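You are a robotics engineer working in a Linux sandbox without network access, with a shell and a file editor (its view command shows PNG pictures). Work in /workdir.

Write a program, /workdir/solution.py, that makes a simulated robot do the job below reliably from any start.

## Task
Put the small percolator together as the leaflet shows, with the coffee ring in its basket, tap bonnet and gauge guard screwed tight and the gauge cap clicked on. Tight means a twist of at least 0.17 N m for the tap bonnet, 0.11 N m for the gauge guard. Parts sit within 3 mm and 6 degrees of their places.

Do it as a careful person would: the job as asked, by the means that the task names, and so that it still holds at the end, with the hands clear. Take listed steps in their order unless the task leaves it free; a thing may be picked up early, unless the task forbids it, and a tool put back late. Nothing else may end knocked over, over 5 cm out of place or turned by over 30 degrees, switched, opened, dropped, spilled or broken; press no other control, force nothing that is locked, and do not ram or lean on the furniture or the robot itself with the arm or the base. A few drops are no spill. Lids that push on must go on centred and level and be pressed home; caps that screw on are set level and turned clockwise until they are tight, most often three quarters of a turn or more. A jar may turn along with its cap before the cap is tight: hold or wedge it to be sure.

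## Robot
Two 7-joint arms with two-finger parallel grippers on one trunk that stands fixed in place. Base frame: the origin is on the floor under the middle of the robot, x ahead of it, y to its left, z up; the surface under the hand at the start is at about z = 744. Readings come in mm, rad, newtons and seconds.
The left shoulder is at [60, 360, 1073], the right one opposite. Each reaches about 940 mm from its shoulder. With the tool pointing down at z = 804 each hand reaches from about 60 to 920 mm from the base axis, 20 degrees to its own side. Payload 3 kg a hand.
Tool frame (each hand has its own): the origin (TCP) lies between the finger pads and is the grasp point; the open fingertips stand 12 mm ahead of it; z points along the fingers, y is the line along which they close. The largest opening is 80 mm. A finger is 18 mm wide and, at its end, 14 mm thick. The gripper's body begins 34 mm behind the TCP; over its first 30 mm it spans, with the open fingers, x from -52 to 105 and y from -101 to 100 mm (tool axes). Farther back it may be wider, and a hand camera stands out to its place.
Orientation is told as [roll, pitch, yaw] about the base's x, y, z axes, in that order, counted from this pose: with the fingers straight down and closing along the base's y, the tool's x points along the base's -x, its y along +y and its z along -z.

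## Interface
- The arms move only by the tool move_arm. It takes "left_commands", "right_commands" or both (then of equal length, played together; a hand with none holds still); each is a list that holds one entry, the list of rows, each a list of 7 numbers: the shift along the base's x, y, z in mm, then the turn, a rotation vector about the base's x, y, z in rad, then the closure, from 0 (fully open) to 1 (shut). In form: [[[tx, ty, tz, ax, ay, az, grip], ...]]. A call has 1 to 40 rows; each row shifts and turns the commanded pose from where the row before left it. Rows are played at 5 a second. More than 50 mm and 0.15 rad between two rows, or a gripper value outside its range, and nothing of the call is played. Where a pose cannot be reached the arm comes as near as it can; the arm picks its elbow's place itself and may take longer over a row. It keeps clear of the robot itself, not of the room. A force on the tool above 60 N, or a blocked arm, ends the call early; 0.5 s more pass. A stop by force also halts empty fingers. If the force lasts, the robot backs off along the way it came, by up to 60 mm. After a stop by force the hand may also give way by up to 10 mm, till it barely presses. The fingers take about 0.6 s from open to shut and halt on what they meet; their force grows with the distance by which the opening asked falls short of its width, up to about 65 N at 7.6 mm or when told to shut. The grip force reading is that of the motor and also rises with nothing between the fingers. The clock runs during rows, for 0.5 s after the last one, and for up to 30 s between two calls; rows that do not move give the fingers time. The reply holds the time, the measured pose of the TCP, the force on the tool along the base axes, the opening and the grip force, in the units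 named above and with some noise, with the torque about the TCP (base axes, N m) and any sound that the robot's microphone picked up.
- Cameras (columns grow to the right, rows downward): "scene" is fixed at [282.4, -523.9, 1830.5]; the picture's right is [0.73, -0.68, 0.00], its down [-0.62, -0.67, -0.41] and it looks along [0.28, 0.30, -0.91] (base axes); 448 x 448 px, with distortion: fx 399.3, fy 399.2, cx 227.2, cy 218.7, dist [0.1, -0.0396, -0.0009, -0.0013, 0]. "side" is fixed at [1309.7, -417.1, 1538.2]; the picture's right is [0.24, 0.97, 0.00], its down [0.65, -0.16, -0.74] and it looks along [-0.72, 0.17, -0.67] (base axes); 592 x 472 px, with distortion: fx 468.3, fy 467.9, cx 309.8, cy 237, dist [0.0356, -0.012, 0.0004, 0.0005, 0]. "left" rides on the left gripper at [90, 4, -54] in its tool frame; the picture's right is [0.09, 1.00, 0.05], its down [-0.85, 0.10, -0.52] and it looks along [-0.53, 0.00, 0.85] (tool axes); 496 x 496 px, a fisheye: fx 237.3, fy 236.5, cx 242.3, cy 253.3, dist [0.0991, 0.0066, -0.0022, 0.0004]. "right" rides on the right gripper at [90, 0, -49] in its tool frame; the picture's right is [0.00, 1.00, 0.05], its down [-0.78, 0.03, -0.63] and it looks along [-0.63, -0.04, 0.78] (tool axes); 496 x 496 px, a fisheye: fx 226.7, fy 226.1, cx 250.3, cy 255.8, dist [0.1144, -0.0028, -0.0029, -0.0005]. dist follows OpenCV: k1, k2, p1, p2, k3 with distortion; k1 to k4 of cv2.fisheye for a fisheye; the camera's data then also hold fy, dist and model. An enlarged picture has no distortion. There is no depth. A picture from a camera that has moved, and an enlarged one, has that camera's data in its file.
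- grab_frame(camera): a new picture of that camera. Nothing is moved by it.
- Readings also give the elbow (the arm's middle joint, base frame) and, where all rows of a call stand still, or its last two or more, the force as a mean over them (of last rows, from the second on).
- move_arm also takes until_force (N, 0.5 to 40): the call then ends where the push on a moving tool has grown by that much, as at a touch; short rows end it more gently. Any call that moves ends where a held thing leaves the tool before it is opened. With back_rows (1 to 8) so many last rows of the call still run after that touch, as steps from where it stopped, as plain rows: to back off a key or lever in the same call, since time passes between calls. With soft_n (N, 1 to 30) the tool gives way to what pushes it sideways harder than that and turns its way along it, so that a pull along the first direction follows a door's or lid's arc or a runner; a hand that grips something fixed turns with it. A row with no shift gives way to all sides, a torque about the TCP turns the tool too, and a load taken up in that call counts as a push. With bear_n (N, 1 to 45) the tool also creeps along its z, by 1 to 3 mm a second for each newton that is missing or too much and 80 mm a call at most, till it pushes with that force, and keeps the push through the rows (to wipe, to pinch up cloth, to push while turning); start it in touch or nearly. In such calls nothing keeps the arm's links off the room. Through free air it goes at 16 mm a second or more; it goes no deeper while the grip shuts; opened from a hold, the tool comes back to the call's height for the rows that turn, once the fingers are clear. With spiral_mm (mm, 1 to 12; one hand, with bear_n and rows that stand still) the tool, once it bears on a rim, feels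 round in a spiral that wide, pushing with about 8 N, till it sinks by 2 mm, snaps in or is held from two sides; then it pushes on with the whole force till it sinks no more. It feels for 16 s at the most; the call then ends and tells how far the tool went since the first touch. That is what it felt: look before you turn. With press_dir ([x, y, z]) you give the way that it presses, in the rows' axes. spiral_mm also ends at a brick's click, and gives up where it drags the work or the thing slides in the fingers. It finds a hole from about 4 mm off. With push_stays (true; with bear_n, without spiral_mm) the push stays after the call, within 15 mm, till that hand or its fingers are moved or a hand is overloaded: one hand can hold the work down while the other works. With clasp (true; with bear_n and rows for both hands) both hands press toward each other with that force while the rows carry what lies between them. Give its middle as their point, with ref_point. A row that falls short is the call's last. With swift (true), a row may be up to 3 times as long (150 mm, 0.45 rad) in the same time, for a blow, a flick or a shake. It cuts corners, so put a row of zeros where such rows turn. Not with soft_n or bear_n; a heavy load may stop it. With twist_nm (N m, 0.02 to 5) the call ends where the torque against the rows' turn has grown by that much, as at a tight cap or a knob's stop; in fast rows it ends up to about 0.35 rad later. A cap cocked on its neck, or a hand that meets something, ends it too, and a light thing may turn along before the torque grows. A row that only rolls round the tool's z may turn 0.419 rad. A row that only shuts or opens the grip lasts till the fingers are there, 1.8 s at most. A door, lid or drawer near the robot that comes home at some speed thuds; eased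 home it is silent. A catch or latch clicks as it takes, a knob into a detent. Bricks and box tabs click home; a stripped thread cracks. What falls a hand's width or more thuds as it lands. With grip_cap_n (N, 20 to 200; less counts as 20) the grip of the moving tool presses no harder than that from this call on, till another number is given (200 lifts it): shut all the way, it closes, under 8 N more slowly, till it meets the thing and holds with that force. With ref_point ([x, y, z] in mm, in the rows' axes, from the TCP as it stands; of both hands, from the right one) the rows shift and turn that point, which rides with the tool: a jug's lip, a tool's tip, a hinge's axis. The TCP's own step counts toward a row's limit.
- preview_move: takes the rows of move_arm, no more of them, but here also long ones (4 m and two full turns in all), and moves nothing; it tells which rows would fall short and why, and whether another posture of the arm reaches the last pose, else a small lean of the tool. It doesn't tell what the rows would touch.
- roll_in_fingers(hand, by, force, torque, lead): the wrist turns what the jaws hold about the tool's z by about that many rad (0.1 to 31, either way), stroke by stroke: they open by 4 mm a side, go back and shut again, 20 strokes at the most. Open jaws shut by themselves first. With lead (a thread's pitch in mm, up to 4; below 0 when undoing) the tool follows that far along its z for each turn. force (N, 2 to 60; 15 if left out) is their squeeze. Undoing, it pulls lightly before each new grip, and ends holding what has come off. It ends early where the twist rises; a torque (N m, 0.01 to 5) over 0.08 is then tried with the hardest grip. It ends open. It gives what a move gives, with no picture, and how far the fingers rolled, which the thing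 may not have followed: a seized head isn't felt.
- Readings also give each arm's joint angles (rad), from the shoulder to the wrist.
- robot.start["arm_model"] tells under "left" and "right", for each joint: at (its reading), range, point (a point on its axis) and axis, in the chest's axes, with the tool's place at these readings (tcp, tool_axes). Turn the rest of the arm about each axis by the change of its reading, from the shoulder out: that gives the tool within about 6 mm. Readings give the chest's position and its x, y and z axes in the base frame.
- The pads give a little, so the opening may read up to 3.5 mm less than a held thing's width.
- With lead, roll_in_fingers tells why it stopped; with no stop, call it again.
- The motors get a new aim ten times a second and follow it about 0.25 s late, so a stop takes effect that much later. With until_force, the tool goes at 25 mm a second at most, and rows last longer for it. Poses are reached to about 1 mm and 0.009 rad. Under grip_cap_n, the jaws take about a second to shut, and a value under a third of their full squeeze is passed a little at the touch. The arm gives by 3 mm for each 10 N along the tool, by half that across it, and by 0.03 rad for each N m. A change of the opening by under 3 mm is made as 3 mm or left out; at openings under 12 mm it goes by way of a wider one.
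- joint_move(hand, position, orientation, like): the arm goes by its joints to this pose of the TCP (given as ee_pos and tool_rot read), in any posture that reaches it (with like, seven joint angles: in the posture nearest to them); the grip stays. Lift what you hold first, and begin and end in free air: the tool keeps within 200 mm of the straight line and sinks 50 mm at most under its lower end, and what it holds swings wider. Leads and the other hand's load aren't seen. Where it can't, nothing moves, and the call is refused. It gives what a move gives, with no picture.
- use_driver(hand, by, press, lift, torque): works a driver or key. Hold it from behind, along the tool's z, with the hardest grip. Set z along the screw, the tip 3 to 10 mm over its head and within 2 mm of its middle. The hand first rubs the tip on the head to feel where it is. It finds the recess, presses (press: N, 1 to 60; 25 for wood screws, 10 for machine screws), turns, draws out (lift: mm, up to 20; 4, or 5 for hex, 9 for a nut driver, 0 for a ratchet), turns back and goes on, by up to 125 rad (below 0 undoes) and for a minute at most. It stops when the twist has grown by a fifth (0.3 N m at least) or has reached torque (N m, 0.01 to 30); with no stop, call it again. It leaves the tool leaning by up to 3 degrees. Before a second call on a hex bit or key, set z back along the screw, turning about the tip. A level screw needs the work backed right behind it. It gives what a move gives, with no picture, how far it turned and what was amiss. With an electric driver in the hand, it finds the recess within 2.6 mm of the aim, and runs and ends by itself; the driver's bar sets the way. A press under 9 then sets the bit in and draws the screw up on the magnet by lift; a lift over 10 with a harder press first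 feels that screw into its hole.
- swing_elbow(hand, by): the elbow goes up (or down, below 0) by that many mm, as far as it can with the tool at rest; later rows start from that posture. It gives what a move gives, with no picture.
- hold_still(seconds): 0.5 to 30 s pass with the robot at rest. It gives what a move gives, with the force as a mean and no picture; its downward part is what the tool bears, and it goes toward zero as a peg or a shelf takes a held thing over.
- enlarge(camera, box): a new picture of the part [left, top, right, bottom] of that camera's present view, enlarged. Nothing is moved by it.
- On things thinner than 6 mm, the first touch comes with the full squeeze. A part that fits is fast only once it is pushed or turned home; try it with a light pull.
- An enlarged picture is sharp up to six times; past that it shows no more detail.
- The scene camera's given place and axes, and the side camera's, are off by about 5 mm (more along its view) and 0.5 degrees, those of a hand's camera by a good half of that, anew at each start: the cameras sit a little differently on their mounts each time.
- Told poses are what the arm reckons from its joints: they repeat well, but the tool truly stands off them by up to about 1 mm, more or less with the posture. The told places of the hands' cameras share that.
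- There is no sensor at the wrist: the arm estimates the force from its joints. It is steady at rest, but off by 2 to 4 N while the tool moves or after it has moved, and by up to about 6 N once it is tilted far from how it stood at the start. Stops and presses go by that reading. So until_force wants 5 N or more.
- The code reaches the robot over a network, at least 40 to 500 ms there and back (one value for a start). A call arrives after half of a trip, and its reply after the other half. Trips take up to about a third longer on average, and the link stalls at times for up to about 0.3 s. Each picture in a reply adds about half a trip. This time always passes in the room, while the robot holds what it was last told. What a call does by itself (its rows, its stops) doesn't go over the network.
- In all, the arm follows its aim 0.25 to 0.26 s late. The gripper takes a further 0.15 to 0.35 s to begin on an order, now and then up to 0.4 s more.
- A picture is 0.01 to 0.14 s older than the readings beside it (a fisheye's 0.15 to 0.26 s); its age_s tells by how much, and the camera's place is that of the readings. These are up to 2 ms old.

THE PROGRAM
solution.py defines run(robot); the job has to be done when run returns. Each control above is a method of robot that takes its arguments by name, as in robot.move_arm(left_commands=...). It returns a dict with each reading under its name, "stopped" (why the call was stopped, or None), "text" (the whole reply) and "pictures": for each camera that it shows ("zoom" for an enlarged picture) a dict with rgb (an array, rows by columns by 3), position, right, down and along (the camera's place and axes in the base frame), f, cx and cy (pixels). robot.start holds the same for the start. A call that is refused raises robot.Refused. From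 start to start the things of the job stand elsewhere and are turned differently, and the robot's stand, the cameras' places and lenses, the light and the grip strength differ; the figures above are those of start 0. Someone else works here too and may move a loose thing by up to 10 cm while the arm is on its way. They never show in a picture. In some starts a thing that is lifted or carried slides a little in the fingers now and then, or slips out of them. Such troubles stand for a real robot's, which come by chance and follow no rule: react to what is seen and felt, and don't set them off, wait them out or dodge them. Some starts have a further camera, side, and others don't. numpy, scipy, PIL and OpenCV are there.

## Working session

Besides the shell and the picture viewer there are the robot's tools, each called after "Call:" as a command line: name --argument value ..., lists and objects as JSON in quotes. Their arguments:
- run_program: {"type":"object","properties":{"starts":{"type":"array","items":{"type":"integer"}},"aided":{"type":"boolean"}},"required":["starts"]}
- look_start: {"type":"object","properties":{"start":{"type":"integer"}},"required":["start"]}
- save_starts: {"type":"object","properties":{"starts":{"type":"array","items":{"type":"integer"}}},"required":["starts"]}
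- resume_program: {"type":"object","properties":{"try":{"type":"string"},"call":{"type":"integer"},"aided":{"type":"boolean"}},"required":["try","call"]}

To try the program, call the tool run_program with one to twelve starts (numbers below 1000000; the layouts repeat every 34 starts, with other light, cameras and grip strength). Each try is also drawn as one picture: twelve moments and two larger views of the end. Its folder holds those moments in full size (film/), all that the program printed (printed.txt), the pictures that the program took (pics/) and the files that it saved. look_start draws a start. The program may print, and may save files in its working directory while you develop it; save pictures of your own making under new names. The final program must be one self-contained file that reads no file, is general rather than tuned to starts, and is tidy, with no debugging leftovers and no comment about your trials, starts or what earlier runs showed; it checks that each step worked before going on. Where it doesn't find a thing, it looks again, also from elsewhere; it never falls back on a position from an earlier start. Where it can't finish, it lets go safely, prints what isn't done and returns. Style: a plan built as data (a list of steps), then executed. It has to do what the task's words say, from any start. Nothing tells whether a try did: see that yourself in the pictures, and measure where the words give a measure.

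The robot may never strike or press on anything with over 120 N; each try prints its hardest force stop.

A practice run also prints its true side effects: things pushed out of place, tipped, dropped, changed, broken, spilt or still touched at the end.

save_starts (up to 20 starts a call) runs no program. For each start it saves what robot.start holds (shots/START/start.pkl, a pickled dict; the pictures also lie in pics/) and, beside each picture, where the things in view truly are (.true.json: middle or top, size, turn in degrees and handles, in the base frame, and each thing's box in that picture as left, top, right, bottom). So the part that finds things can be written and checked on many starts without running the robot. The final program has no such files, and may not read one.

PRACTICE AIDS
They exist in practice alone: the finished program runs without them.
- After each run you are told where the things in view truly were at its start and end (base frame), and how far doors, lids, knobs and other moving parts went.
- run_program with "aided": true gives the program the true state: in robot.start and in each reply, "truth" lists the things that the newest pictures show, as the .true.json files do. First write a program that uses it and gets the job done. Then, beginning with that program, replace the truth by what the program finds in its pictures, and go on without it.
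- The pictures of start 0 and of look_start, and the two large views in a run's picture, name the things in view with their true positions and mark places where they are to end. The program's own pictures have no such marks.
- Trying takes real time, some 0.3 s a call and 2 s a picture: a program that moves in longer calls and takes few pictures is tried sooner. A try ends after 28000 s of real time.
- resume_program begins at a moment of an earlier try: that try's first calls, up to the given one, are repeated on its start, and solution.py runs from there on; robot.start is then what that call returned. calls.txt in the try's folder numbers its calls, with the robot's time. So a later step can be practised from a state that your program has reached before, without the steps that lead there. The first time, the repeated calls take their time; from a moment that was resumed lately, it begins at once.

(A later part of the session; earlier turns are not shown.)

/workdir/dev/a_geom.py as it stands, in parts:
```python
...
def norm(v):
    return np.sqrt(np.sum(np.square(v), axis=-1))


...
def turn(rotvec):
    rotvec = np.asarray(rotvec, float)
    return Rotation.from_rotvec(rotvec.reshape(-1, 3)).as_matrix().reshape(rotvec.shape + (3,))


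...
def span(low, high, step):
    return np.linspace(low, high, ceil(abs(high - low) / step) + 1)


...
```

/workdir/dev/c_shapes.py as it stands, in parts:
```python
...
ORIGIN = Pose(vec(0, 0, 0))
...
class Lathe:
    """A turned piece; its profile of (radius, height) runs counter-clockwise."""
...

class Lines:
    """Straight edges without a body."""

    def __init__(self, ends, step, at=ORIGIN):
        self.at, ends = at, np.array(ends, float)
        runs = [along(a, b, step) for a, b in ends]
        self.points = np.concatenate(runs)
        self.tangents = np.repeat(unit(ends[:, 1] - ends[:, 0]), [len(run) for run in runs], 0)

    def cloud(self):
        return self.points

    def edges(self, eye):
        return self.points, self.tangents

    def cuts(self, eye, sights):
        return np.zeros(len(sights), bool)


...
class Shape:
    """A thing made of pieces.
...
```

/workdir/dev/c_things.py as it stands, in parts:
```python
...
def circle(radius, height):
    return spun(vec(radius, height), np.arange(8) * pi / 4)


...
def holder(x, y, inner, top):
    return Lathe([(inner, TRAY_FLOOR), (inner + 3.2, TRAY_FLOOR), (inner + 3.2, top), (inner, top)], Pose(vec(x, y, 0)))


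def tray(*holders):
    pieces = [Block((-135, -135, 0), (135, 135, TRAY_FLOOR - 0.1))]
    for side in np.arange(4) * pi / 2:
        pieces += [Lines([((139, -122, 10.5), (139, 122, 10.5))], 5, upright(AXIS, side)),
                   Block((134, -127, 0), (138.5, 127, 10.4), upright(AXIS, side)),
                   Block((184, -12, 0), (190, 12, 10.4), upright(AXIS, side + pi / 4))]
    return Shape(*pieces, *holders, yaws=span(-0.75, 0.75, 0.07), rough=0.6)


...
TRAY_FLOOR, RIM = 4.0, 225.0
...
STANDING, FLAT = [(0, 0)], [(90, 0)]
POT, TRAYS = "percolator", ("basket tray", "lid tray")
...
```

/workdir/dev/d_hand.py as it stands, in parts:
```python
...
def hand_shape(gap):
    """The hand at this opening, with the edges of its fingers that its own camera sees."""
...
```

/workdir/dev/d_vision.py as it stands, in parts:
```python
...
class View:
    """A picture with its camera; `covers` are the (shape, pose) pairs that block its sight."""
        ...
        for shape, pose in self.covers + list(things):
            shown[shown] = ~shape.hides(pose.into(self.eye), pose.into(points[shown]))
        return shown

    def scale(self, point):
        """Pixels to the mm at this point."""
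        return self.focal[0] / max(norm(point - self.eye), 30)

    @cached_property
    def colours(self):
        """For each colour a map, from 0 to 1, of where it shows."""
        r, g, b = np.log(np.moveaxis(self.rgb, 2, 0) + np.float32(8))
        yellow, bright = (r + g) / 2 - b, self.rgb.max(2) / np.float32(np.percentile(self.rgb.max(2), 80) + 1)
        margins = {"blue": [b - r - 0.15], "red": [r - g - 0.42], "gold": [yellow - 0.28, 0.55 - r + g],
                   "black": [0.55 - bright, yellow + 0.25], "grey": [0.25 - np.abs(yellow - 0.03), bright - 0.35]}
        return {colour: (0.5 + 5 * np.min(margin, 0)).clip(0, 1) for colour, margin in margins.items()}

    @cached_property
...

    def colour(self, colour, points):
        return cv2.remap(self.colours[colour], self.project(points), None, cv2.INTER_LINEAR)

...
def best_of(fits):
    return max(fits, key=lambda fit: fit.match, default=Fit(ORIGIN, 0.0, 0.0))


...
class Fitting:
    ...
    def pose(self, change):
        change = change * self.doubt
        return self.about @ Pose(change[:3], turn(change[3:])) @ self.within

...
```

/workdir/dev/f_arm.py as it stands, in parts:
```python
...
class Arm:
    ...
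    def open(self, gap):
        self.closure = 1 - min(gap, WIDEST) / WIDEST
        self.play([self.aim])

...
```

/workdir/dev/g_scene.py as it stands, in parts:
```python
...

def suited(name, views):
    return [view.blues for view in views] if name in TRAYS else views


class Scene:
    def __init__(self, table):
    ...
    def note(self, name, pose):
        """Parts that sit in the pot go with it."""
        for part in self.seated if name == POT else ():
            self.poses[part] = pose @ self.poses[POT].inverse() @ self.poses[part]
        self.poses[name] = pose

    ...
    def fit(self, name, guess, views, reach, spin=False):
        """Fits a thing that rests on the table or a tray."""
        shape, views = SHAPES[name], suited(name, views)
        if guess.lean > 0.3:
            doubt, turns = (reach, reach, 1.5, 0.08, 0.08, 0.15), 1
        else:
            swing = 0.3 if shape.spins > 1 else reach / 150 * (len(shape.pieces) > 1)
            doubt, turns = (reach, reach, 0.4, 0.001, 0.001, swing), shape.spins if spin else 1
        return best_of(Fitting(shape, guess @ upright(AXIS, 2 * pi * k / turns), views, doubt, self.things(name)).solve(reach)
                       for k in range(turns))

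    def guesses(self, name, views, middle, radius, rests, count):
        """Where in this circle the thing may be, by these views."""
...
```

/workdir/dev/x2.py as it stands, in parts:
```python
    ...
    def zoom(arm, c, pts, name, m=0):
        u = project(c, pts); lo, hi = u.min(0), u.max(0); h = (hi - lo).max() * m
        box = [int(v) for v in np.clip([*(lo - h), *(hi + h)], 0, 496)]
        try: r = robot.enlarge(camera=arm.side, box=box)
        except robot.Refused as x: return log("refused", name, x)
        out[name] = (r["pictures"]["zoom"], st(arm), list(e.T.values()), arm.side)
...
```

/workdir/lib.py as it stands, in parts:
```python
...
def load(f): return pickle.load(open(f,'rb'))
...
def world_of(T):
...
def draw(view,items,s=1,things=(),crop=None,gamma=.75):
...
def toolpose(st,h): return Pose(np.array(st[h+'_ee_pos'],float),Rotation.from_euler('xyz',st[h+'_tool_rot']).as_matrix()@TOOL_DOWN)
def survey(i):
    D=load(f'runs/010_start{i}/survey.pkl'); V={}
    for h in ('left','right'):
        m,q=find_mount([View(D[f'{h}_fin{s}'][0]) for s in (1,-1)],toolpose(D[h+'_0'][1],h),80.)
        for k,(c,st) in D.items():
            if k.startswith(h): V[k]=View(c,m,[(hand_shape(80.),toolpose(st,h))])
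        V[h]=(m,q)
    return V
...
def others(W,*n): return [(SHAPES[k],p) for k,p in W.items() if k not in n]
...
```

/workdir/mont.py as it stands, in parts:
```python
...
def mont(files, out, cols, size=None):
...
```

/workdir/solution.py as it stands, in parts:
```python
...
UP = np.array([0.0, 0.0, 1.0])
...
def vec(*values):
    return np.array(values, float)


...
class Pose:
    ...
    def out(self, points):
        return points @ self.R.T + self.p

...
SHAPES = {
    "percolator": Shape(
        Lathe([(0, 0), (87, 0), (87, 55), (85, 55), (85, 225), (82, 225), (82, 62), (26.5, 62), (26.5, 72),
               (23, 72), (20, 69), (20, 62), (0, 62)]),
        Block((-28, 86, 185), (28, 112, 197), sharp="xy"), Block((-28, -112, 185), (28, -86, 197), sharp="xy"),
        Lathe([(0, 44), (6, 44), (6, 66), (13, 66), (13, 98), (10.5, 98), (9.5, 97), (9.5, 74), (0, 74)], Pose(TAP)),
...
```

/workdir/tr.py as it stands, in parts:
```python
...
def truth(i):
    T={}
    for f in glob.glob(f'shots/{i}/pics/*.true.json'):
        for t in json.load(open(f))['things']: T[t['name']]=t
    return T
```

```bash
cd /workdir && cat lib.py t18.py t19.py t20.py mk.sh dev/x2.py
```

```text
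import pickle,glob,time,sys,json,os
from mont import mont
from tr import truth
for f in os.environ.get('PARTS','a_geom b_kin c_shapes c_things d_vision d_hand e_plan g_scene').split():
    exec(compile(open(f'dev/{f}.py').read(),f'dev/{f}.py','exec'))
np.set_printoptions(suppress=True,precision=2,linewidth=200)
def load(f): return pickle.load(open(f,'rb'))
TRUE = {"pump stem": "pump stem", "stem spring": "stem spring", "basket": "coffee basket", "coffee ring": "coffee filter ring",
        "spreader plate": "spreader plate", "lid": "percolator lid", "seat cup": "tap seat cup", "tap spring": "tap spring",
        "bonnet": "tap bonnet", "gauge guard": "gauge guard", "sight tube": "sight tube", "gauge cap": "gauge cap"}
def world_of(T):
    if isinstance(T,list): T={t['name']:t for t in T}
    W = {}
    for n, m in TRUE.items():
        if m in T:
            t = T[m]
            R = turn(rad(t["yaw"]) * UP) @ turn(vec(0, rad(t["tilt"]), 0))
            W[n] = Pose(vec(*t["centre"]) - R[:, 2] * t["size"][2] / 2, R)
    if "small percolator" in T:
        t = T["small percolator"]; a = rad(t["yaw"])
        W["percolator"] = upright((t["centre"][0] - 28.5 * sin(a), t["centre"][1] + 28.5 * cos(a), t["foot_top_z"][0]), a - pi / 2)
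    for n in ("basket tray", "lid tray"):
        if n in T:
            W[n] = upright((*T[n]["centre"][:2], T[n]["foot_top_z"][0]), rad(T[n]["yaw"]+90))
    if "percolator leaflet" in T:
        t = T["percolator leaflet"]; a = rad(t["yaw"] + 90)
        W["leaflet"] = upright(vec(*t["centre"][:2], t["foot_top_z"][0]) - 96 * level(a), a)
    return W
def draw(view,items,s=1,things=(),crop=None,gamma=.75):
    im=cv2.resize((255*(view.rgb[:,:,::-1]/255.)**gamma).astype(np.uint8),None,fx=s,fy=s,interpolation=cv2.INTER_CUBIC); U=[]
    for shape,pose in items:
        p,t,_=edges_in_sight(shape,pose,view,things)
        if not len(p): continue
        m=view.match(pose.out(p)[None],(t@pose.R.T)[None],.3*view.scale(pose.p))[0]
        for u,k in zip(view.project(pose.out(p)),m):
            cv2.circle(im,tuple(int(v) for v in np.rint(((u+.5)*s-.5)*8)),int(6*max(1,s*.7)),(0,255,0) if k>.35 else (255,0,255),-1,cv2.LINE_AA,3); U.append(u*s)
    if crop and U:
        U=np.array(U); c=(U.min(0)+U.max(0))/2; h=(U.max(0)-U.min(0)).max()/2+crop*s; a=np.maximum(c-h,0).astype(int); b=(c+h).astype(int); im=im[a[1]:b[1],a[0]:b[0]]
    return im
def cont(view):
    return cv2.cvtColor((255*norm(view.contours)).astype(np.uint8),cv2.COLOR_GRAY2BGR)
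def toolpose(st,h): return Pose(np.array(st[h+'_ee_pos'],float),Rotation.from_euler('xyz',st[h+'_tool_rot']).as_matrix()@TOOL_DOWN)
def survey(i):
    D=load(f'runs/010_start{i}/survey.pkl'); V={}
    for h in ('left','right'):
        m,q=find_mount([View(D[f'{h}_fin{s}'][0]) for s in (1,-1)],toolpose(D[h+'_0'][1],h),80.)
        for k,(c,st) in D.items():
            if k.startswith(h): V[k]=View(c,m,[(hand_shape(80.),toolpose(st,h))])
        V[h]=(m,q)
    return V
SURVEYS=[0,1,4,9,12,13,14,16,21,27,29,31]
def closeups():
    out=[]
    for i in (8,28,6,14):
        D=load(f'runs/015_start{i}/views.pkl'); M={}
        for h in ('left','right'):
            M[h],q=find_mount([View(D[f'{h}_fin{s}'][0]) for s in (1,-1)],toolpose(D[h+'_0'][1],h),80.)
        for k,(c,st,T,h) in D.items():
            if k.endswith(':z'):
                cov=[(hand_shape(80.),toolpose(st,h))]; f=D.get(k[:-1]+'f')
                out.append((i,k.split(':')[1],View(c,M[h],cov),f and View(f[0],M[h],cov),world_of(T)))
    return out
def others(W,*n): return [(SHAPES[k],p) for k,p in W.items() if k not in n]
def spinfit(shape,pose,V,doubt,th,reach):
    d=list(doubt); 
    if shape.spins>1 and pose.lean<.5: d[5]=.5
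    return max((Fitting(shape,pose@upright((0,0,0),k*2*pi/shape.spins),V,d,th).solve(reach) for k in range(shape.spins)),key=lambda f:f.match)
from lib import *
def standing(yaws): return [upright(AXIS,a) for a in yaws]
def ground(x,y,z,step): return lattice(span(*x,step),span(*y,step),[z])
for i in list(range(36))+[49,83,1021,5004]:
    st=load(f'shots/{i}/start.pkl'); W=world_of(truth(i)); t=time.time()
    cov=[(hand_shape(80.),toolpose(st,h)) for h in('left','right')]
    V=[View(c,ORIGIN,cov) for k,c in st['pictures'].items()]
    S=SHAPES[POT]; body=Shape(S.pieces[0])
    g=scan(body,ground((300,1000),(-650,450),740,8),standing([0]),V,7,3)
    g=[h for p in g for h in scan(S,p.p+ground((-8,8),(-8,8),0,8),standing(np.arange(48)*pi/24),V,5,2)]
    f=sorted((Fitting(S,p,V,[8,8,10,0,0,.1]).solve(12) for p in g),key=lambda f:-f.match)
    out='%d %s pot %.2f %.2f %s %.0f'%(i,len(V),f[0].match,f[1].match,f[0].pose.p-W[POT].p if POT in W else '',np.degrees(rotvec(f[0].pose.R@W[POT].R.T)[2]))
    print(out,'%.1fs'%(time.time()-t),st['left_ee_pos'],st['right_ee_pos'])
    if i>14: break
from lib import *
for i in SURVEYS[int(sys.argv[1])::2]:
    V=survey(i); W=world_of(truth(i)); S=Scene(W[POT].p[2]); S.note(POT,W[POT]); out=[]
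    st=load(f'shots/{i}/start.pkl'); fixed=[View(st['pictures']['scene'])]; H=[V['left_0'],V['right_0']]
    t=time.time()
    g=S.guesses('lid tray',H+fixed,vec(600,-100),620,STANDING,6); f=sorted((S.fit('lid tray',p,H,12) for p in g),key=lambda f:-f.match)
    two=[f[0],next(x for x in f if norm(x.pose.p-f[0].pose.p)>270)]; rest=max([x.match for x in f if min(norm(x.pose.p-y.pose.p) for y in two)>10]+[0])
    for n,x in zip(TRAYS,sorted(two,key=lambda f:-f.pose.p[1])):
        S.note(n,x.pose); out.append('%s %.2f/%.2f %s'%(n[:3],x.match,rest,'%.1f'%norm(x.pose.p-W[n].p) if n in W else '?'))
    out.append('%.1fs'%(time.time()-t)); t=time.time(); H+=[V['left_1']]
    g=S.guesses('leaflet',H+fixed,vec(850,100),480,STANDING,8); f=[S.fit('leaflet',p,H,14) for p in g]; x=best_of(f); S.note('leaflet',x.pose)
    out.append('leaf %.2f/%.2f #%d %s %.1fs'%(x.match,max([y.match for y in f if norm(y.pose.p-x.pose.p)>10]),[y is x for y in f].index(True),'%.1f'%norm(x.pose.p-W['leaflet'].p) if 'leaflet' in W else S.poses[TRAYS[0]].into(x.pose.p)[:2].round(),time.time()-t)); t=time.time()
    for n in sorted(TRUE,key=lambda n:-SHAPES[n].size):
        if n not in W: out.append(n+' ?'); continue
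        h='right' if n in ("coffee ring", "lid", "gauge guard", "sight tube", "gauge cap") else 'left'; v=[V[h+'_1']]; sh=SHAPES[n]
        g=S.guesses(n,v,S.poses[TRAYS[h=='right']].p,290,STANDING if W[n].lean<.3 else sh.lying,5); f=[S.fit(n,p,v,5) for p in g]
        ok=[norm(x.pose.out(sh.middle)-W[n].out(sh.middle))<7 and x.pose.axis@W[n].axis>.9 for x in f]
        out.append('%s #%s %.2f/%.2f'%(n.split()[0][:2]+n.split()[-1][:3],ok.index(True) if any(ok) else 'NONE',max([x.match for x,k in zip(f,ok) if k]+[0]),max([x.match for x,k in zip(f,ok) if not k]+[0])))
        S.note(n,best_of(x for x,k in zip(f,ok) if k).pose if any(ok) else W[n])
    print(i,' | '.join(out),'%.1fs'%(time.time()-t),flush=True)
from dims import *
from collections import defaultdict
ring=lambda r,z:r*level(np.arange(8)*pi/4)+z*UP
sq=lambda a:np.concatenate([upright(AXIS,k*pi/2).out(lattice([a],[-90,-30,30,90],[4])) for k in range(4)])
SP={'tray':('basket tray',sq(128)),'tray2':('lid tray',sq(128)),'table':('basket tray',sq(160)),'table2':('lid tray',sq(160)),'cup':('seat cup',ring(6.5,13)),'tab':('bonnet',lattice([-4,4],[0],[42,50])),'bonnet':('bonnet',ring(13,14)),
'guard':('gauge guard',lattice([0],[0],[30,110,115])),'tube':('sight tube',lattice([0],[0],[30,50,70,110])),'cap':('gauge cap',ring(8,23)),'gold':('tap spring',SHAPES['tap spring'].pieces[0].core[::4]),'silver':('stem spring',SHAPES['stem spring'].pieces[0].core[::4]),'ring':('coffee ring',ring(33,18)),'spreader':('spreader plate',ring(64,1))}
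R=defaultdict(list)
def add(kind,v,W,only=None):
    for k,(n,p) in SP.items():
        if n not in W or (only and n!=only and 'tray' not in n): continue
        ps=W[n]
        if v.shows(ps.out(p),others(W,n)).mean()<.4: continue
        if 'tray' not in n: ps=Fitting(SHAPES[n],ps,[v],[2,2,.3,0,0,0],others(W,n)).solve(2).pose
        q=ps.out(p); q=q[v.shows(q,others(W,n))]
        if not len(q): continue
        c=cv2.remap(v.rgb,v.project(q)[None],None,cv2.INTER_LINEAR)[0]+8.
        R[k,kind].append(np.median(np.c_[np.log((c[:,0]+c[:,1])/2/c[:,2]),np.log(c[:,0]/c[:,1]),np.log(c[:,0]/c[:,2]),c.max(1)-8,c.max(1)/np.percentile(v.rgb.max(2),75)],0))
for i in SURVEYS:
    V=survey(i); W=world_of(truth(i))
    for k,v in V.items():
        if 'fin' not in k and '_' in k: add('zoom' if k.count('_')==2 else 'frame',v,W)
for i,n,v,W,h in alldata(): add('zoom',v,W,n)
for k in sorted(R):
    a=np.percentile(R[k],[1,10,50,90,99],axis=0); print('%-8s %-5s %3d'%(*k,len(R[k])),'yel',a[:,0],'red',a[:,1],'r/b',a[::2,2],'val',a[::2,3].round(),a[::2,4])
cd /workdir/dev && cat "$@" > ../solution.py && python -c "import ast;ast.parse(open('../solution.py').read())" && wc -l ../solution.py

def run(robot):
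    import pickle
    e = Exp(robot); out = {}; rng = np.random.default_rng(int(abs(e.z0 * 7 + e.world["percolator"].p[0])))
    def st(arm): return {k: v for k, v in arm.reply.items() if k not in ("pictures", "text", "truth", "arm_model")}
    def frame(arm, name):
        r = robot.grab_frame(camera=arm.side); out[name] = (r["pictures"][arm.side], st(arm), r["truth"], arm.side)
        e.T.update({t["name"]: t for t in r["truth"]}); e.world.update(world_of(e.T)); return out[name][0]
    def zoom(arm, c, pts, name, m=0):
        u = project(c, pts); lo, hi = u.min(0), u.max(0); h = (hi - lo).max() * m
        box = [int(v) for v in np.clip([*(lo - h), *(hi + h)], 0, 496)]
        try: r = robot.enlarge(camera=arm.side, box=box)
        except robot.Refused as x: return log("refused", name, x)
        out[name] = (r["pictures"]["zoom"], st(arm), list(e.T.values()), arm.side)
    for h, arm in e.arms.items():
        c = frame(arm, h + "_0")
        for sg in (1, -1):
            zoom(arm, c, arm.pose.out(np.array([[x, sg * y, z] for x in (-12, 14) for y, z in ((36, 16), (58, 16), (40, -34), (72, -34))])), f"{h}_fin{sg}")
    for h in ("left", "right"):
        arm = e.arms[h]; e.park(e.arms["left" if h == "right" else "right"])
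        names = [n for n in TRUE if (n in ("coffee ring", "lid", "gauge guard", "sight tube", "gauge cap")) == (h == "right")]
        for n in names + ["tap", "gauge", "axis", "basket tray" if h == "left" else "lid tray"]:
          for k, tilts in enumerate(([25, 18], [0, -10])):
            pot = e.world["percolator"]; cl = SHAPES["percolator"].cloud
            if n in SHAPES:
                if n not in e.world: continue
                pts = e.world[n].out(SHAPES[n].cloud)
                if n.endswith("tray"): pts = e.world[n].out(SHAPES[n].pieces[-1 - k].at.out(SHAPES[n].pieces[-1 - k].cloud() * (2.5, 2.5, 1)))
            elif n == "axis": pts = pot.out(cl[cl[:, 2] > 180])
            else: pts = pot.out(cl[norm((cl - (TAP if n == "tap" else GAUGE))[:, :2]) < 30])
            top = vec(*pts.mean(0)[:2], pts[:, 2].max() + (70 if n == "axis" else 30))
            yaw, tilt = lattice(YAWS, np.radians(tilts)).T
            ss = rate(arm.chain, e.P.relief(), np.tile(top, (len(yaw), 1)), yaw, tilt, finger_points(70, 90) + 20 * UP, 40, top[2] + 60)
            if not ss: continue
            s = ss[rng.integers(min(len(ss), 6))]
            try: e.travel(arm, s, finger_points(0, 80))
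            except Trouble as t: log(n, t); continue
            c = frame(arm, f"{h}:{n}:{k}:f"); zoom(arm, c, pts, f"{h}:{n}:{k}:z", 0.15)
            if n == "axis": zoom(arm, c, pot.out(cl[(norm(cl[:, :2]) < 30) & (cl[:, 2] > 50)]), f"{h}:well:{k}:z", 0.2)
    pickle.dump(out, open("views.pkl", "wb"))
```

```bash
cd /workdir && export OMP_NUM_THREADS=1 OPENBLAS_NUM_THREADS=1 && timeout 500 python t20.py 2>&1 | grep -E "tray|table"; cat mont.py tr.py; python -c "
import pickle
D=pickle.load(open('runs/010_start0/survey.pkl','rb')); print(list(D))"
```

```text
table    frame  52 yel [0.33 0.39 0.47 0.62 0.78] red [0.   0.05 0.14 0.28 0.34] r/b [0.36 0.56 0.83] val [154. 193. 232.] [0.86 1.   1.18]
table    zoom   50 yel [0.3  0.38 0.47 0.68 0.7 ] red [0.01 0.02 0.13 0.3  0.31] r/b [0.31 0.54 0.81] val [145. 183. 244.] [0.92 1.04 1.2 ]
table2   frame  41 yel [0.24 0.26 0.42 0.51 0.57] red [-0.01  0.03  0.12  0.26  0.31] r/b [0.26 0.49 0.65] val [166. 210. 255.] [0.88 1.03 1.27]
table2   zoom   33 yel [0.23 0.33 0.46 0.56 0.67] red [0.01 0.06 0.15 0.23 0.32] r/b [0.25 0.52 0.76] val [172. 196. 255.] [0.83 1.01 1.38]
tray     frame  48 yel [-0.54 -0.52 -0.46 -0.32 -0.26] red [-0.55 -0.43 -0.29 -0.17 -0.15] r/b [-0.8  -0.61 -0.34] val [ 87. 122. 202.] [0.51 0.66 0.9 ]
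tray     zoom   47 yel [-0.58 -0.53 -0.45 -0.31 -0.19] red [-0.45 -0.4  -0.3  -0.17 -0.1 ] r/b [-0.77 -0.63 -0.24] val [ 74. 122. 158.] [0.46 0.73 0.91]
tray2    frame  35 yel [-0.56 -0.54 -0.44 -0.26 -0.18] red [-0.47 -0.37 -0.27 -0.11 -0.06] r/b [-0.81 -0.59 -0.23] val [106. 127. 212.] [0.54 0.66 0.97]
tray2    zoom   25 yel [-0.6  -0.56 -0.47 -0.34 -0.27] red [-0.48 -0.41 -0.3  -0.19 -0.16] r/b [-0.86 -0.63 -0.38] val [101. 124. 187.] [0.49 0.65 0.82]
import sys, cv2, numpy as np
def mont(files, out, cols, size=None):
    ims=[cv2.imread(f) if isinstance(f,str) else f for f in files]
    if size is None: size=(max(i.shape[1] for i in ims), max(i.shape[0] for i in ims))
    o=[]
    for i in ims:
        s=min(size[0]/i.shape[1], size[1]/i.shape[0])
        j=cv2.resize(i,(int(i.shape[1]*s),int(i.shape[0]*s)),interpolation=cv2.INTER_AREA if s<1 else cv2.INTER_CUBIC) if s!=1 else i
        c=np.zeros((size[1],size[0],3),np.uint8); c[:j.shape[0],:j.shape[1]]=j; o.append(c)
    while len(o)%cols: o.append(np.zeros_like(o[0]))
    cv2.imwrite(out,np.vstack([np.hstack(o[r:r+cols]) for r in range(0,len(o),cols)]))
if __name__=='__main__':
    mont(sys.argv[3:],sys.argv[1],int(sys.argv[2]))
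import pickle, json, glob, numpy as np
def truth(i):
    T={}
    for f in glob.glob(f'shots/{i}/pics/*.true.json'):
        for t in json.load(open(f))['things']: T[t['name']]=t
    return T
['left_0', 'left_fin1', 'left_fin-1', 'right_0', 'right_fin1', 'right_fin-1', 'left_1', 'left_1_00', 'left_1_01', 'left_1_10', 'left_1_11', 'left_2', 'left_2_00', 'left_2_01', 'left_2_10', 'left_2_11', 'right_1', 'right_1_00', 'right_2', 'right_2_00']
```

```bash
cd /workdir && export OMP_NUM_THREADS=1 OPENBLAS_NUM_THREADS=1 && cat > t21.py <<'E'
from lib import *
ims=[]
for i,k,n in ((0,'left_1','basket tray'),(21,'right_1','lid tray')):
    V=survey(i); W=world_of(truth(i)); v=V[k]
    ims+=[draw(v,[(SHAPES[n],W[n])],2,others(W,n),crop=25),draw(v.blues,[(SHAPES[n],W[n])],2,others(W,n),crop=25)]
mont(ims,'v/a.png',2,(620,560))
E
python t21.py
```

```text
(no output)
```

View /workdir/v/a.png

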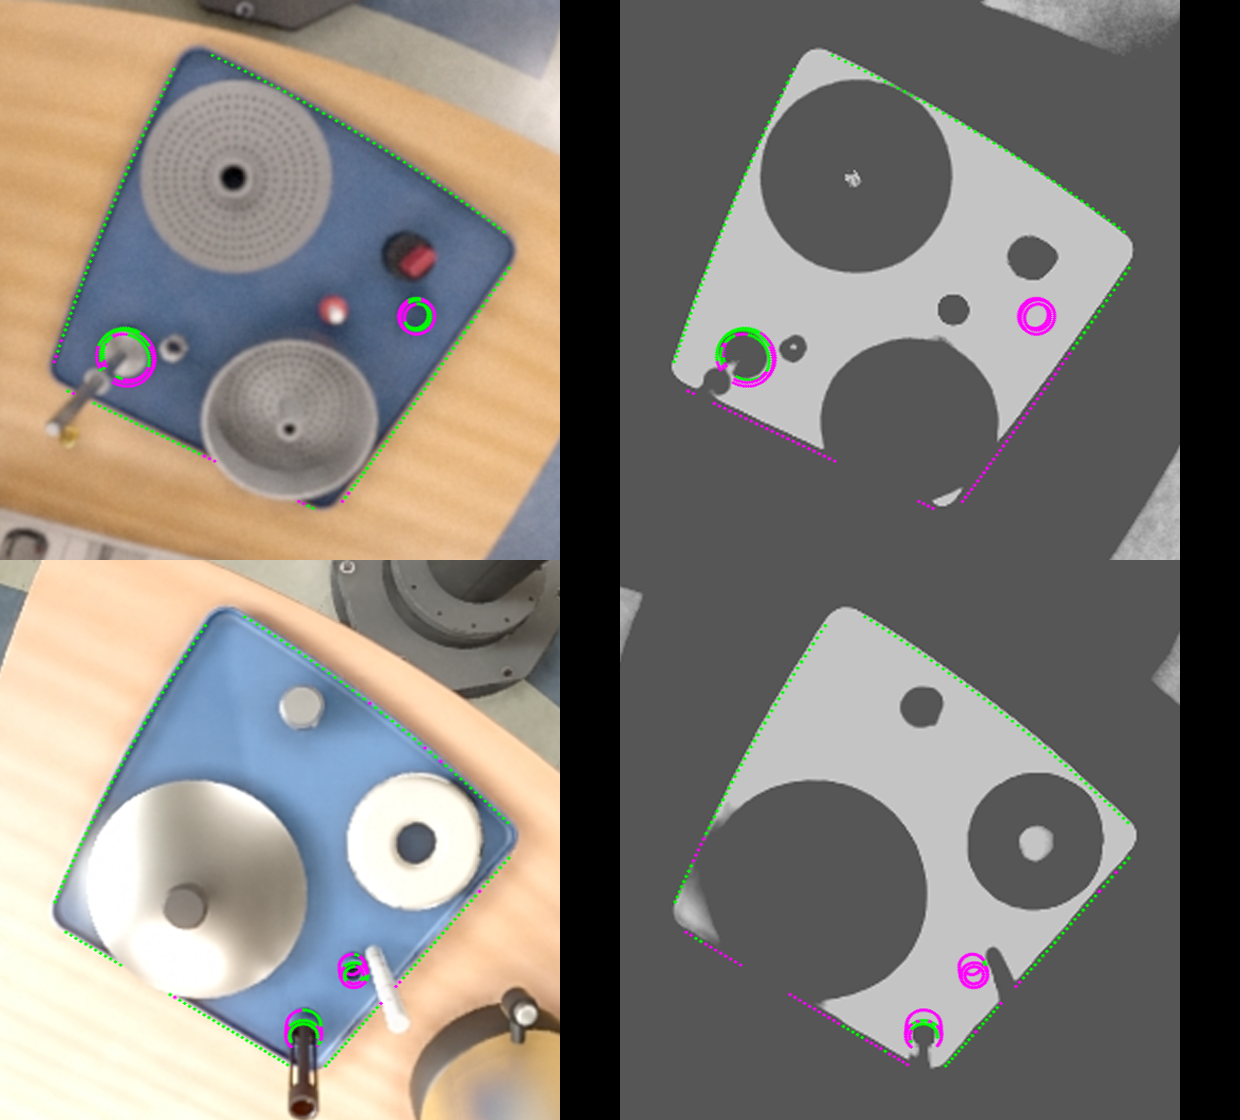

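```bash
cd /workdir && ls runs | tr '\n' ' '; du -sh runs; df -h . | tail -1; ls runs/015_start8 runs/015_start8/pics | head -24; head -12 runs/015_start8/calls.txt | cut -c1-200; python - <<'E'
from tr import truth
from collections import Counter
c=Counter()
for i in list(range(36))+[49,83,1021,5004]: c.update(truth(i).keys())
print(c)
import glob
f=sorted(glob.glob('runs/015_start8/pics/*zoom.json'))[0]; print(f,open(f).read()[:700])
E
cat t7.py; grep -E "tz|turn [0-9]+ grip" runs/013_start28/log.txt | cut -c1-190 | sed -n '25,44p;66,90p'
```

```text
003_start1 004_start4 005_start1 006_start1 008_start1 008_start3 008_start5 008_start7 009_start3 010_start0 010_start1 010_start12 010_start13 010_start14 010_start16 010_start21 010_start27 010_start29 010_start31 010_start4 010_start9 011_start8 012_start8 013_start28 014_start1 014_start12 014_start4 014_start8 015_start14 015_start28 015_start6 015_start8 851M	runs
/dev/vda        252G  2.5G   79G   4% /
runs/015_start8:
calls.txt
film
film.png
pics
printed.txt
solution.py
views.pkl

runs/015_start8/pics:
000_left.json
000_left.png
000_right.json
000_right.png
000_scene.json
000_scene.png
000_side.json
000_side.png
001_left.json
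001_left.png
002_zoom.json
002_zoom.png
003_zoom.json
003_zoom.png
1 0.1 s grab_frame
2 0.4 s enlarge
3 0.6 s enlarge
4 0.8 s grab_frame
5 1.1 s enlarge
6 1.4 s enlarge
7 6.3 s move_arm
8 9.3 s move_arm
9 9.4 s grab_frame
10 9.7 s enlarge
11 11.7 s move_arm
12 11.9 s grab_frame
Counter({'pump stem': 40, 'stem spring': 40, 'coffee basket': 40, 'coffee filter ring': 40, 'spreader plate': 40, 'percolator lid': 40, 'tap seat cup': 40, 'tap spring': 40, 'sight tube': 40, 'tap bonnet': 40, 'gauge guard': 40, 'gauge cap': 40, 'small percolator': 40, 'basket tray': 38, 'lid tray': 34, 'percolator leaflet': 7})
runs/015_start8/pics/002_zoom.json {"position": [468.4, 286.6, 1106.5], "right": [0.0095, 0.999, -0.0453], "down": [0.8695, 0.0141, 0.4938], "along": [0.4939, -0.0441, -0.8684], "f": 271.2, "cx": -85.9, "cy": -85.9, "age_s": 0.246}
import pickle,sys,time
exec(''.join(open(f'dev/{f}.py').read() for f in ('a_geom','b_kin','c_shapes','e_plan','f_arm','g_exp')))
from tr import truth
for n in map(int,sys.argv[1:]):
    S=pickle.load(open(f'shots/{n}/start.pkl','rb')); W=world_of(truth(n)); W['bonnet']=upright((*W['bonnet'].p[:2],W['percolator'].p[2]+4))
    P=Planner({h:Chain(S,h) for h in('left','right')},W); t0=time.time(); o=[]
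    for s in PLAN:
        r=P.plan(s)
        o.append(s.part.split()[-1][:4]+' '+('NONE' if r is None else '%s%d/%.1f/%d'%(r[1][0],round(np.degrees(r[2].tilt)),r[0],(r[3].pose@r[2].pose.inverse()@W[s.part]).p[2]-W['percolator'].p[2]-s.home)))
        W[s.part]=W['percolator']@Pose(s.seat+s.home*UP)
    print(n,*o,'%.0fs'%(time.time()-t0),flush=True)
   tz [-0.01 -0.01  0.05  0.02  0.13  0.06 -0.02 -0.01]
   turn 12 grip 20 stop None foot [132.26  -0.97  93.09] gap 32.9 gf 17.1 F [-0.1  0.6 -3.9] T [-0.03 -0.03 -0.01] []
   tz [ 0.05  0.18  0.08  0.1   0.16 -0.05  0.06  0.17]
   turn 13 grip 20 stop None foot [128.8   -0.57  93.69] gap 33.2 gf 20.4 F [ 0.2 -1.1  1.8] T [-0.22  0.16  0.17] []
   tz [0.1  0.15 0.01 0.14 0.31 0.05 0.07 0.17]
   turn 14 grip 20 stop None foot [128.27  -1.73  93.9 ] gap 33.2 gf 20.3 F [ 0.4 -0.9  0.4] T [-0.24  0.03  0.17] []
   tz [ 0.17  0.2   0.13  0.33  0.18 -0.06  0.19  0.13]
   turn 15 grip 20 stop None foot [128.89  -0.93  93.5 ] gap 33.2 gf 21.2 F [ 0.6 -0.9 -1.1] T [-0.07  0.09  0.13] []
   tz [ 0.36  0.09 -0.02  0.39  0.41  0.07  0.49  0.46]
   turn 16 grip 30 stop None foot [129.86  -2.15  93.19] gap 33.2 gf 33.0 F [ 2.7  2.  -0.9] T [-0.09  0.    0.46] []
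   tz [0.61 0.6  0.26 0.43 0.37 0.24 0.45 0.52]
   turn 17 grip 45 stop None foot [130.72  -2.37  93.2 ] gap 32.9 gf 42.2 F [ 2.8  2.  -0.7] T [-0.03 -0.13  0.52] []
   tz [ 0.34  0.71  0.73  0.23  0.56  0.5   0.09 -0.14]
   turn 18 grip 65 stop stopped in row 4 (left hand): the held thing left the tool;  foot [130.97  -2.39  93.1 ] gap 0.0 gf 39.8 F [ 0.9  0.7 -0.6] T [-0.12 -0.11 -0.14] []
   tz [ 0.2   0.13 -0.01  0.07  0.19  0.15  0.12  0.19]
   turn 0 grip 20 stop None foot [77.51 92.85 86.91] gap 20.2 gf 23.8 F [-0.6  0.   0.2] T [-0.13  0.08  0.19] []
   tz [-0.06 -0.03  0.1   0.02  0.08  0.18  0.08 -0.02  0.12  0.04]
   turn 1 grip 20 stop None foot [77.1  93.97 86.81] gap 20.5 gf 15.9 F [-2.8  0.8 -0.1] T [-0.1   0.08  0.04] []
   tz [-0.01  0.07  0.2   0.1   0.15  0.02  0.13 -0.02  0.08  0.15]
   turn 2 grip 20 stop None foot [77.98 93.85 86.81] gap 21.3 gf 17.3 F [-0.3 -1.4  0.4] T [0.09 0.09 0.15] []
   turn 13 grip 20 stop None foot [78.68 89.94 86.81] gap 21.3 gf 23.4 F [ 0.8 -0.8  1.1] T [-0.05  0.18  0.19] []
   tz [0.15 0.16 0.51 0.33 0.14 0.08 0.46 0.28 0.11 0.19]
   turn 14 grip 30 stop None foot [77.59 88.83 86.71] gap 21.3 gf 32.0 F [-1.8 -1.3  2.7] T [-0.12 -0.08  0.19] []
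   tz [ 0.05  0.29  0.47  0.38  0.11  0.08 -0.03  0.11 -0.02 -0.01]
   turn 15 grip 45 stop None foot [82.27 90.35 86.6 ] gap 0.0 gf 33.4 F [-5.1  0.5 -0.1] T [-0.01  0.19 -0.01] []
   tz [0.07 0.1  0.01 0.06 0.02 0.08 0.11 0.06 0.18 0.22]
   turn 16 grip 65 stop None foot [82.48 90.34 86.9 ] gap 0.0 gf 45.8 F [-3.9  1.5  1.8] T [-0.22  0.18  0.22] []
```

```bash
cd /workdir && export OMP_NUM_THREADS=1 OPENBLAS_NUM_THREADS=1 && python - <<'E'
import re
def sub(f,a,b):
    s=open(f).read(); assert s.count(a)==1,(f,a,s.count(a)); open(f,'w').write(s.replace(a,b))
sub('dev/c_shapes.py','class Lines:','''class Blank(Lathe):
    """A turned piece whose edges are too faint to look for."""

    def edges(self, eye):
        return np.zeros((2, 0, 3))


class Lines:''')
sub('dev/c_things.py','return Lathe([(inner, TRAY_FLOOR)','return Blank([(inner, TRAY_FLOOR)')
sub('dev/c_things.py','return Shape(*pieces, *holders, yaws=span(-0.75, 0.75, 0.07), rough=0.6)','''square = circle(1, 0) @ turn(pi / 8 * UP) / cos(pi / 8)
    return Shape(*pieces, *holders, spots=[("blue", 126 * square + TRAY_FLOOR * UP), ("warm", 156 * square)],
                 yaws=span(-0.75, 0.75, 0.07), rough=0.6)''')
s=open('dev/d_vision.py').read()
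a=s.index('    @cached_property\n    def blues'); b=s.index('    def colour(self')
s=s[:a]+s[b:]
s=s.replace('margins = {"blue": [b - r - 0.15], "red": [r - g - 0.42], "gold": [yellow - 0.28, 0.55 - r + g],\n                   "black"','margins = {"blue": [b - r - 0.15], "warm": [r - b - 0.12], "red": [r - g - 0.42],\n                   "gold": [yellow - 0.28, 0.55 - r + g], "black"')
s=s.replace('yellow + 0.25], "grey"','yellow + 0.25],\n                   "grey"')
open('dev/d_vision.py','w').write(s)
sub('dev/g_scene.py','''def suited(name, views):
    return [view.blues for view in views] if name in TRAYS else views


''','')
s=open('dev/g_scene.py').read().replace('shape, views = SHAPES[name], suited(name, views)','shape = SHAPES[name]'); open('dev/g_scene.py','w').write(s)
E
cat > ed.py <<'E'
def sub(f,a,b):
    f='/workdir/dev/'+f+'.py'
    s=open(f).read(); assert s.count(a)==1,(f,a,s.count(a)); open(f,'w').write(s.replace(a,b))
E
cat > t22.py <<'E'
from lib import *
for i in (list(range(36))+[49,83,1021,5004])[int(sys.argv[1])::2]:
    st=load(f'shots/{i}/start.pkl'); W=world_of(truth(i)); t=time.time(); out=[]
    cov=[(hand_shape(80.),toolpose(st,h)) for h in('left','right')]
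    V={k:View(c,ORIGIN,cov) for k,c in st['pictures'].items()}; A=list(V.values())
    S=Scene(W[POT].p[2]); S.note(POT,W[POT])
    g=S.guesses('lid tray',A,vec(600,-100),620,STANDING,6); f=[best_of(S.fit('lid tray',p,[v],12) for v in A) for p in g]
    for x in f:
        d=[norm(x.pose.p-W[n].p) if n in W else 999 for n in TRAYS]
        out.append('%s %.2f s%.1f'%(TRAYS[np.argmin(d)][:3]+' %.0f'%min(d) if min(d)<60 else x.pose.p[:2].round(),x.match,x.sight))
    print(i,' | '.join(out),'%.1fs'%(time.time()-t),flush=True)
E
(python t22.py 0 > v/o0 & python t22.py 1 > v/o1; wait; cat v/o0 v/o1)
```

```text
0 bas 1 0.78 s1.0 | lid 5 0.90 s0.9 | [622. -17.] 0.45 s0.5 | [770.  25.] 0.20 s1.0 | bas 46 0.35 s1.0 | [684. 121.] 0.36 s0.5 7.7s
2 bas 2 0.82 s1.0 | lid 14 0.76 s0.9 | bas 2 0.82 s1.0 | [540. 332.] 0.35 s1.0 | [649. 315.] 0.32 s0.7 | [552. 342.] 0.08 s1.0 7.3s
4 bas 7 0.82 s1.0 | lid 1 0.86 s1.0 | [613.  58.] 0.39 s0.9 | [690. 133.] 0.36 s1.0 | bas 58 0.45 s1.0 | bas 60 0.32 s1.0 7.4s
6 bas 12 0.93 s1.0 | lid 10 0.85 s1.0 | [437. 287.] 0.35 s1.0 | bas 13 0.12 s0.9 | [403.  82.] 0.38 s0.9 | [559. 199.] 0.45 s0.1 7.2s
8 bas 3 0.85 s1.0 | lid 3 0.77 s1.0 | [611. 213.] 0.35 s1.0 | bas 18 0.18 s0.7 | [556. 128.] 0.40 s0.6 | [528. 260.] 0.30 s1.0 7.2s
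10 bas 6 0.77 s1.0 | lid 1 0.78 s1.0 | [593. 143.] 0.31 s1.0 | bas 6 0.77 s1.0 | [830.  81.] 0.23 s1.0 | [652.  28.] 0.44 s0.8 7.4s
12 bas 9 0.75 s0.9 | [ 655. -444.] 0.91 s1.0 | [672. 200.] 0.34 s1.0 | [588. 279.] 0.38 s0.9 | bas 6 0.13 s1.0 | [ 765. -422.] 0.29 s0.9 7.2s
14 bas 2 0.87 s1.0 | lid 7 0.76 s0.3 | [605. 295.] 0.34 s0.6 | bas 4 0.10 s1.0 | [479. 184.] 0.35 s0.9 | [ 497. -295.] 0.48 s0.4 7.5s
16 bas 21 0.88 s1.0 | lid 4 0.82 s0.9 | bas 46 0.49 s1.0 | bas 4 0.13 s0.9 | [461. 116.] 0.40 s0.8 | [542. 217.] 0.40 s0.9 7.2s
18 bas 6 0.93 s0.9 | lid 4 0.79 s0.9 | bas 31 0.45 s0.9 | [664. 148.] 0.23 s0.9 | [591. 242.] 0.45 s1.0 | bas 37 0.54 s1.0 7.4s
20 bas 9 0.75 s1.0 | lid 6 0.75 s0.9 | [608.  85.] 0.37 s0.9 | bas 51 0.37 s0.9 | [667. 169.] 0.29 s0.9 | [772.  88.] 0.23 s1.0 7.3s
22 bas 7 0.77 s1.0 | lid 5 0.82 s1.0 | bas 59 0.52 s1.0 | [693. 215.] 0.32 s1.0 | [681.  71.] 0.36 s0.9 | [784. 143.] 0.21 s1.0 7.3s
24 lid 16 0.93 s1.0 | bas 5 0.80 s1.0 | [545. 379.] 0.36 s0.8 | [706. 350.] 0.36 s1.0 | lid 8 0.72 s1.0 | [ 735. -331.] 0.34 s1.0 6.9s
26 bas 13 0.77 s1.0 | bas 44 0.43 s1.0 | bas 28 0.51 s1.0 | [725. 128.] 0.30 s1.0 | lid 13 0.75 s1.0 | [711. -19.] 0.32 s0.7 7.2s
28 bas 6 0.86 s1.0 | lid 15 0.92 s1.0 | [531. 129.] 0.34 s0.9 | [607. 214.] 0.42 s1.0 | bas 11 0.65 s1.0 | bas 14 0.15 s0.9 7.4s
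30 bas 3 0.75 s1.0 | [ 614. -545.] 0.81 s0.8 | [701. -97.] 0.37 s0.8 | [832.  14.] 0.21 s0.8 | [678. 175.] 0.17 s1.0 | bas 9 0.43 s1.0 7.3s
32 bas 3 0.88 s1.0 | lid 3 0.79 s1.0 | bas 59 0.42 s1.0 | bas 8 0.22 s1.0 | [465. 234.] 0.46 s0.8 | [682. 231.] 0.21 s0.8 7.4s
34 bas 4 0.85 s1.0 | [602.  82.] 0.39 s1.0 | lid 5 0.84 s0.8 | [626.  -3.] 0.38 s1.0 | [727.  31.] 0.34 s1.0 | bas 30 0.44 s1.0 7.7s
49 bas 3 0.80 s1.0 | lid 4 0.74 s0.8 | bas 47 0.40 s1.0 | [565. 326.] 0.37 s1.0 | [674. 259.] 0.39 s0.8 | lid 10 0.65 s0.5 7.4s
1021 bas 11 0.83 s1.0 | [616. 188.] 0.63 s1.0 | [739. 156.] 0.38 s1.0 | bas 36 0.34 s0.4 | lid 3 0.72 s1.0 | [654. 113.] 0.26 s0.9 7.3s
1 bas 1 0.95 s1.0 | bas 52 0.56 s1.0 | [756. 155.] 0.33 s1.0 | bas 14 0.25 s0.3 | [794. 212.] 0.17 s0.3 | bas 54 0.45 s1.0 7.6s
3 [688.  27.] 0.87 s1.0 | [627.  43.] 0.47 s1.0 | [670. -39.] 0.43 s0.8 | [ 551. -578.] 0.80 s1.0 | [706.  97.] 0.35 s1.0 | [688.  27.] 0.87 s1.0 7.3s
5 bas 3 0.86 s0.1 | lid 13 0.85 s0.9 | bas 10 0.55 s0.9 | [618.  87.] 0.41 s0.8 | [545. 149.] 0.45 s0.9 | [714. 151.] 0.15 s1.0 7.3s
7 bas 5 0.87 s1.0 | lid 5 0.88 s1.0 | lid 5 0.88 s1.0 | [ 660. -111.] 0.33 s1.0 | bas 59 0.51 s1.0 | [ 642. -543.] 0.42 s0.6 7.4s
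9 bas 10 0.97 s1.0 | lid 7 0.68 s0.7 | [ 651. -122.] 0.36 s0.9 | [718. -61.] 0.42 s1.0 | [ 661. -106.] 0.11 s0.9 | bas 44 0.36 s0.7 7.5s
11 bas 5 0.81 s1.0 | lid 3 0.80 s1.0 | bas 52 0.44 s0.8 | [712.  82.] 0.30 s1.0 | [693. -80.] 0.35 s0.6 | bas 13 0.24 s1.0 7.5s
13 bas 3 0.85 s1.0 | [ 705. -415.] 0.83 s0.9 | [461. 130.] 0.37 s1.0 | bas 17 0.45 s0.9 | [595. 180.] 0.42 s1.0 | bas 58 0.39 s0.8 7.2s
15 bas 3 0.85 s1.0 | lid 3 0.74 s0.8 | [590. 325.] 0.46 s1.0 | [739. 323.] 0.40 s0.9 | bas 44 0.36 s1.0 | [ 734. -204.] 0.40 s0.7 7.1s
17 bas 4 0.88 s1.0 | [ 704. -454.] 0.81 s0.9 | [614. 255.] 0.36 s0.6 | [725. 192.] 0.23 s1.0 | [612.  37.] 0.18 s0.6 | [547. 185.] 0.50 s0.7 7.2s
19 bas 3 0.81 s1.0 | bas 55 0.43 s0.9 | [ 685. -515.] 0.74 s1.0 | bas 53 0.38 s0.9 | [671.  14.] 0.35 s0.7 | [781. 140.] 0.13 s0.7 7.2s
21 bas 5 0.85 s1.0 | [934. 108.] 0.48 s1.0 | lid 0 0.77 s0.9 | bas 5 0.77 s1.0 | [738. 216.] 0.52 s1.0 | [768. 112.] 0.32 s0.7 6.9s
23 bas 10 0.80 s1.0 | lid 2 0.94 s0.9 | bas 17 0.15 s1.0 | bas 42 0.57 s1.0 | [768. -55.] 0.35 s1.0 | [676.  26.] 0.43 s0.9 7.2s
25 [732.  51.] 0.86 s1.0 | [644.  58.] 0.46 s0.9 | [737.  31.] 0.18 s1.0 | [737.  64.] 0.39 s1.0 | lid 4 0.66 s1.0 | [856.  20.] 0.27 s1.0 6.7s
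27 bas 9 0.73 s0.9 | lid 5 0.85 s0.9 | [713. -87.] 0.41 s0.8 | bas 46 0.49 s1.0 | bas 9 0.15 s1.0 | [739.  35.] 0.32 s1.0 7.1s
29 bas 6 0.75 s1.0 | [634. -50.] 0.45 s1.0 | lid 2 0.80 s0.9 | [ 694. -146.] 0.33 s1.0 | bas 59 0.14 s1.0 | bas 40 0.43 s1.0 7.4s
31 bas 12 0.97 s1.0 | lid 9 0.95 s1.0 | [616.  -2.] 0.46 s1.0 | bas 56 0.40 s1.0 | bas 5 0.35 s0.8 | [791. -43.] 0.35 s1.0 7.4s
33 bas 2 0.77 s0.9 | lid 5 0.75 s0.1 | [710. 144.] 0.31 s0.4 | bas 43 0.45 s1.0 | [639.  78.] 0.39 s0.8 | bas 4 0.11 s1.0 7.8s
35 bas 5 0.78 s0.8 | lid 8 0.83 s1.0 | [798. 159.] 0.25 s0.9 | [582. 204.] 0.45 s1.0 | bas 31 0.47 s0.7 | bas 25 0.19 s0.4 7.6s
83 bas 6 0.72 s1.0 | lid 7 0.80 s1.0 | [741. 324.] 0.32 s1.0 | [664. 235.] 0.33 s0.7 | [596. 320.] 0.36 s1.0 | [666. 235.] 0.16 s0.7 7.4s
5004 bas 5 0.78 s1.0 | lid 12 0.84 s0.9 | bas 6 0.15 s1.0 | bas 52 0.37 s1.0 | bas 49 0.28 s1.0 | [447. 290.] 0.35 s0.9 7.5s
```

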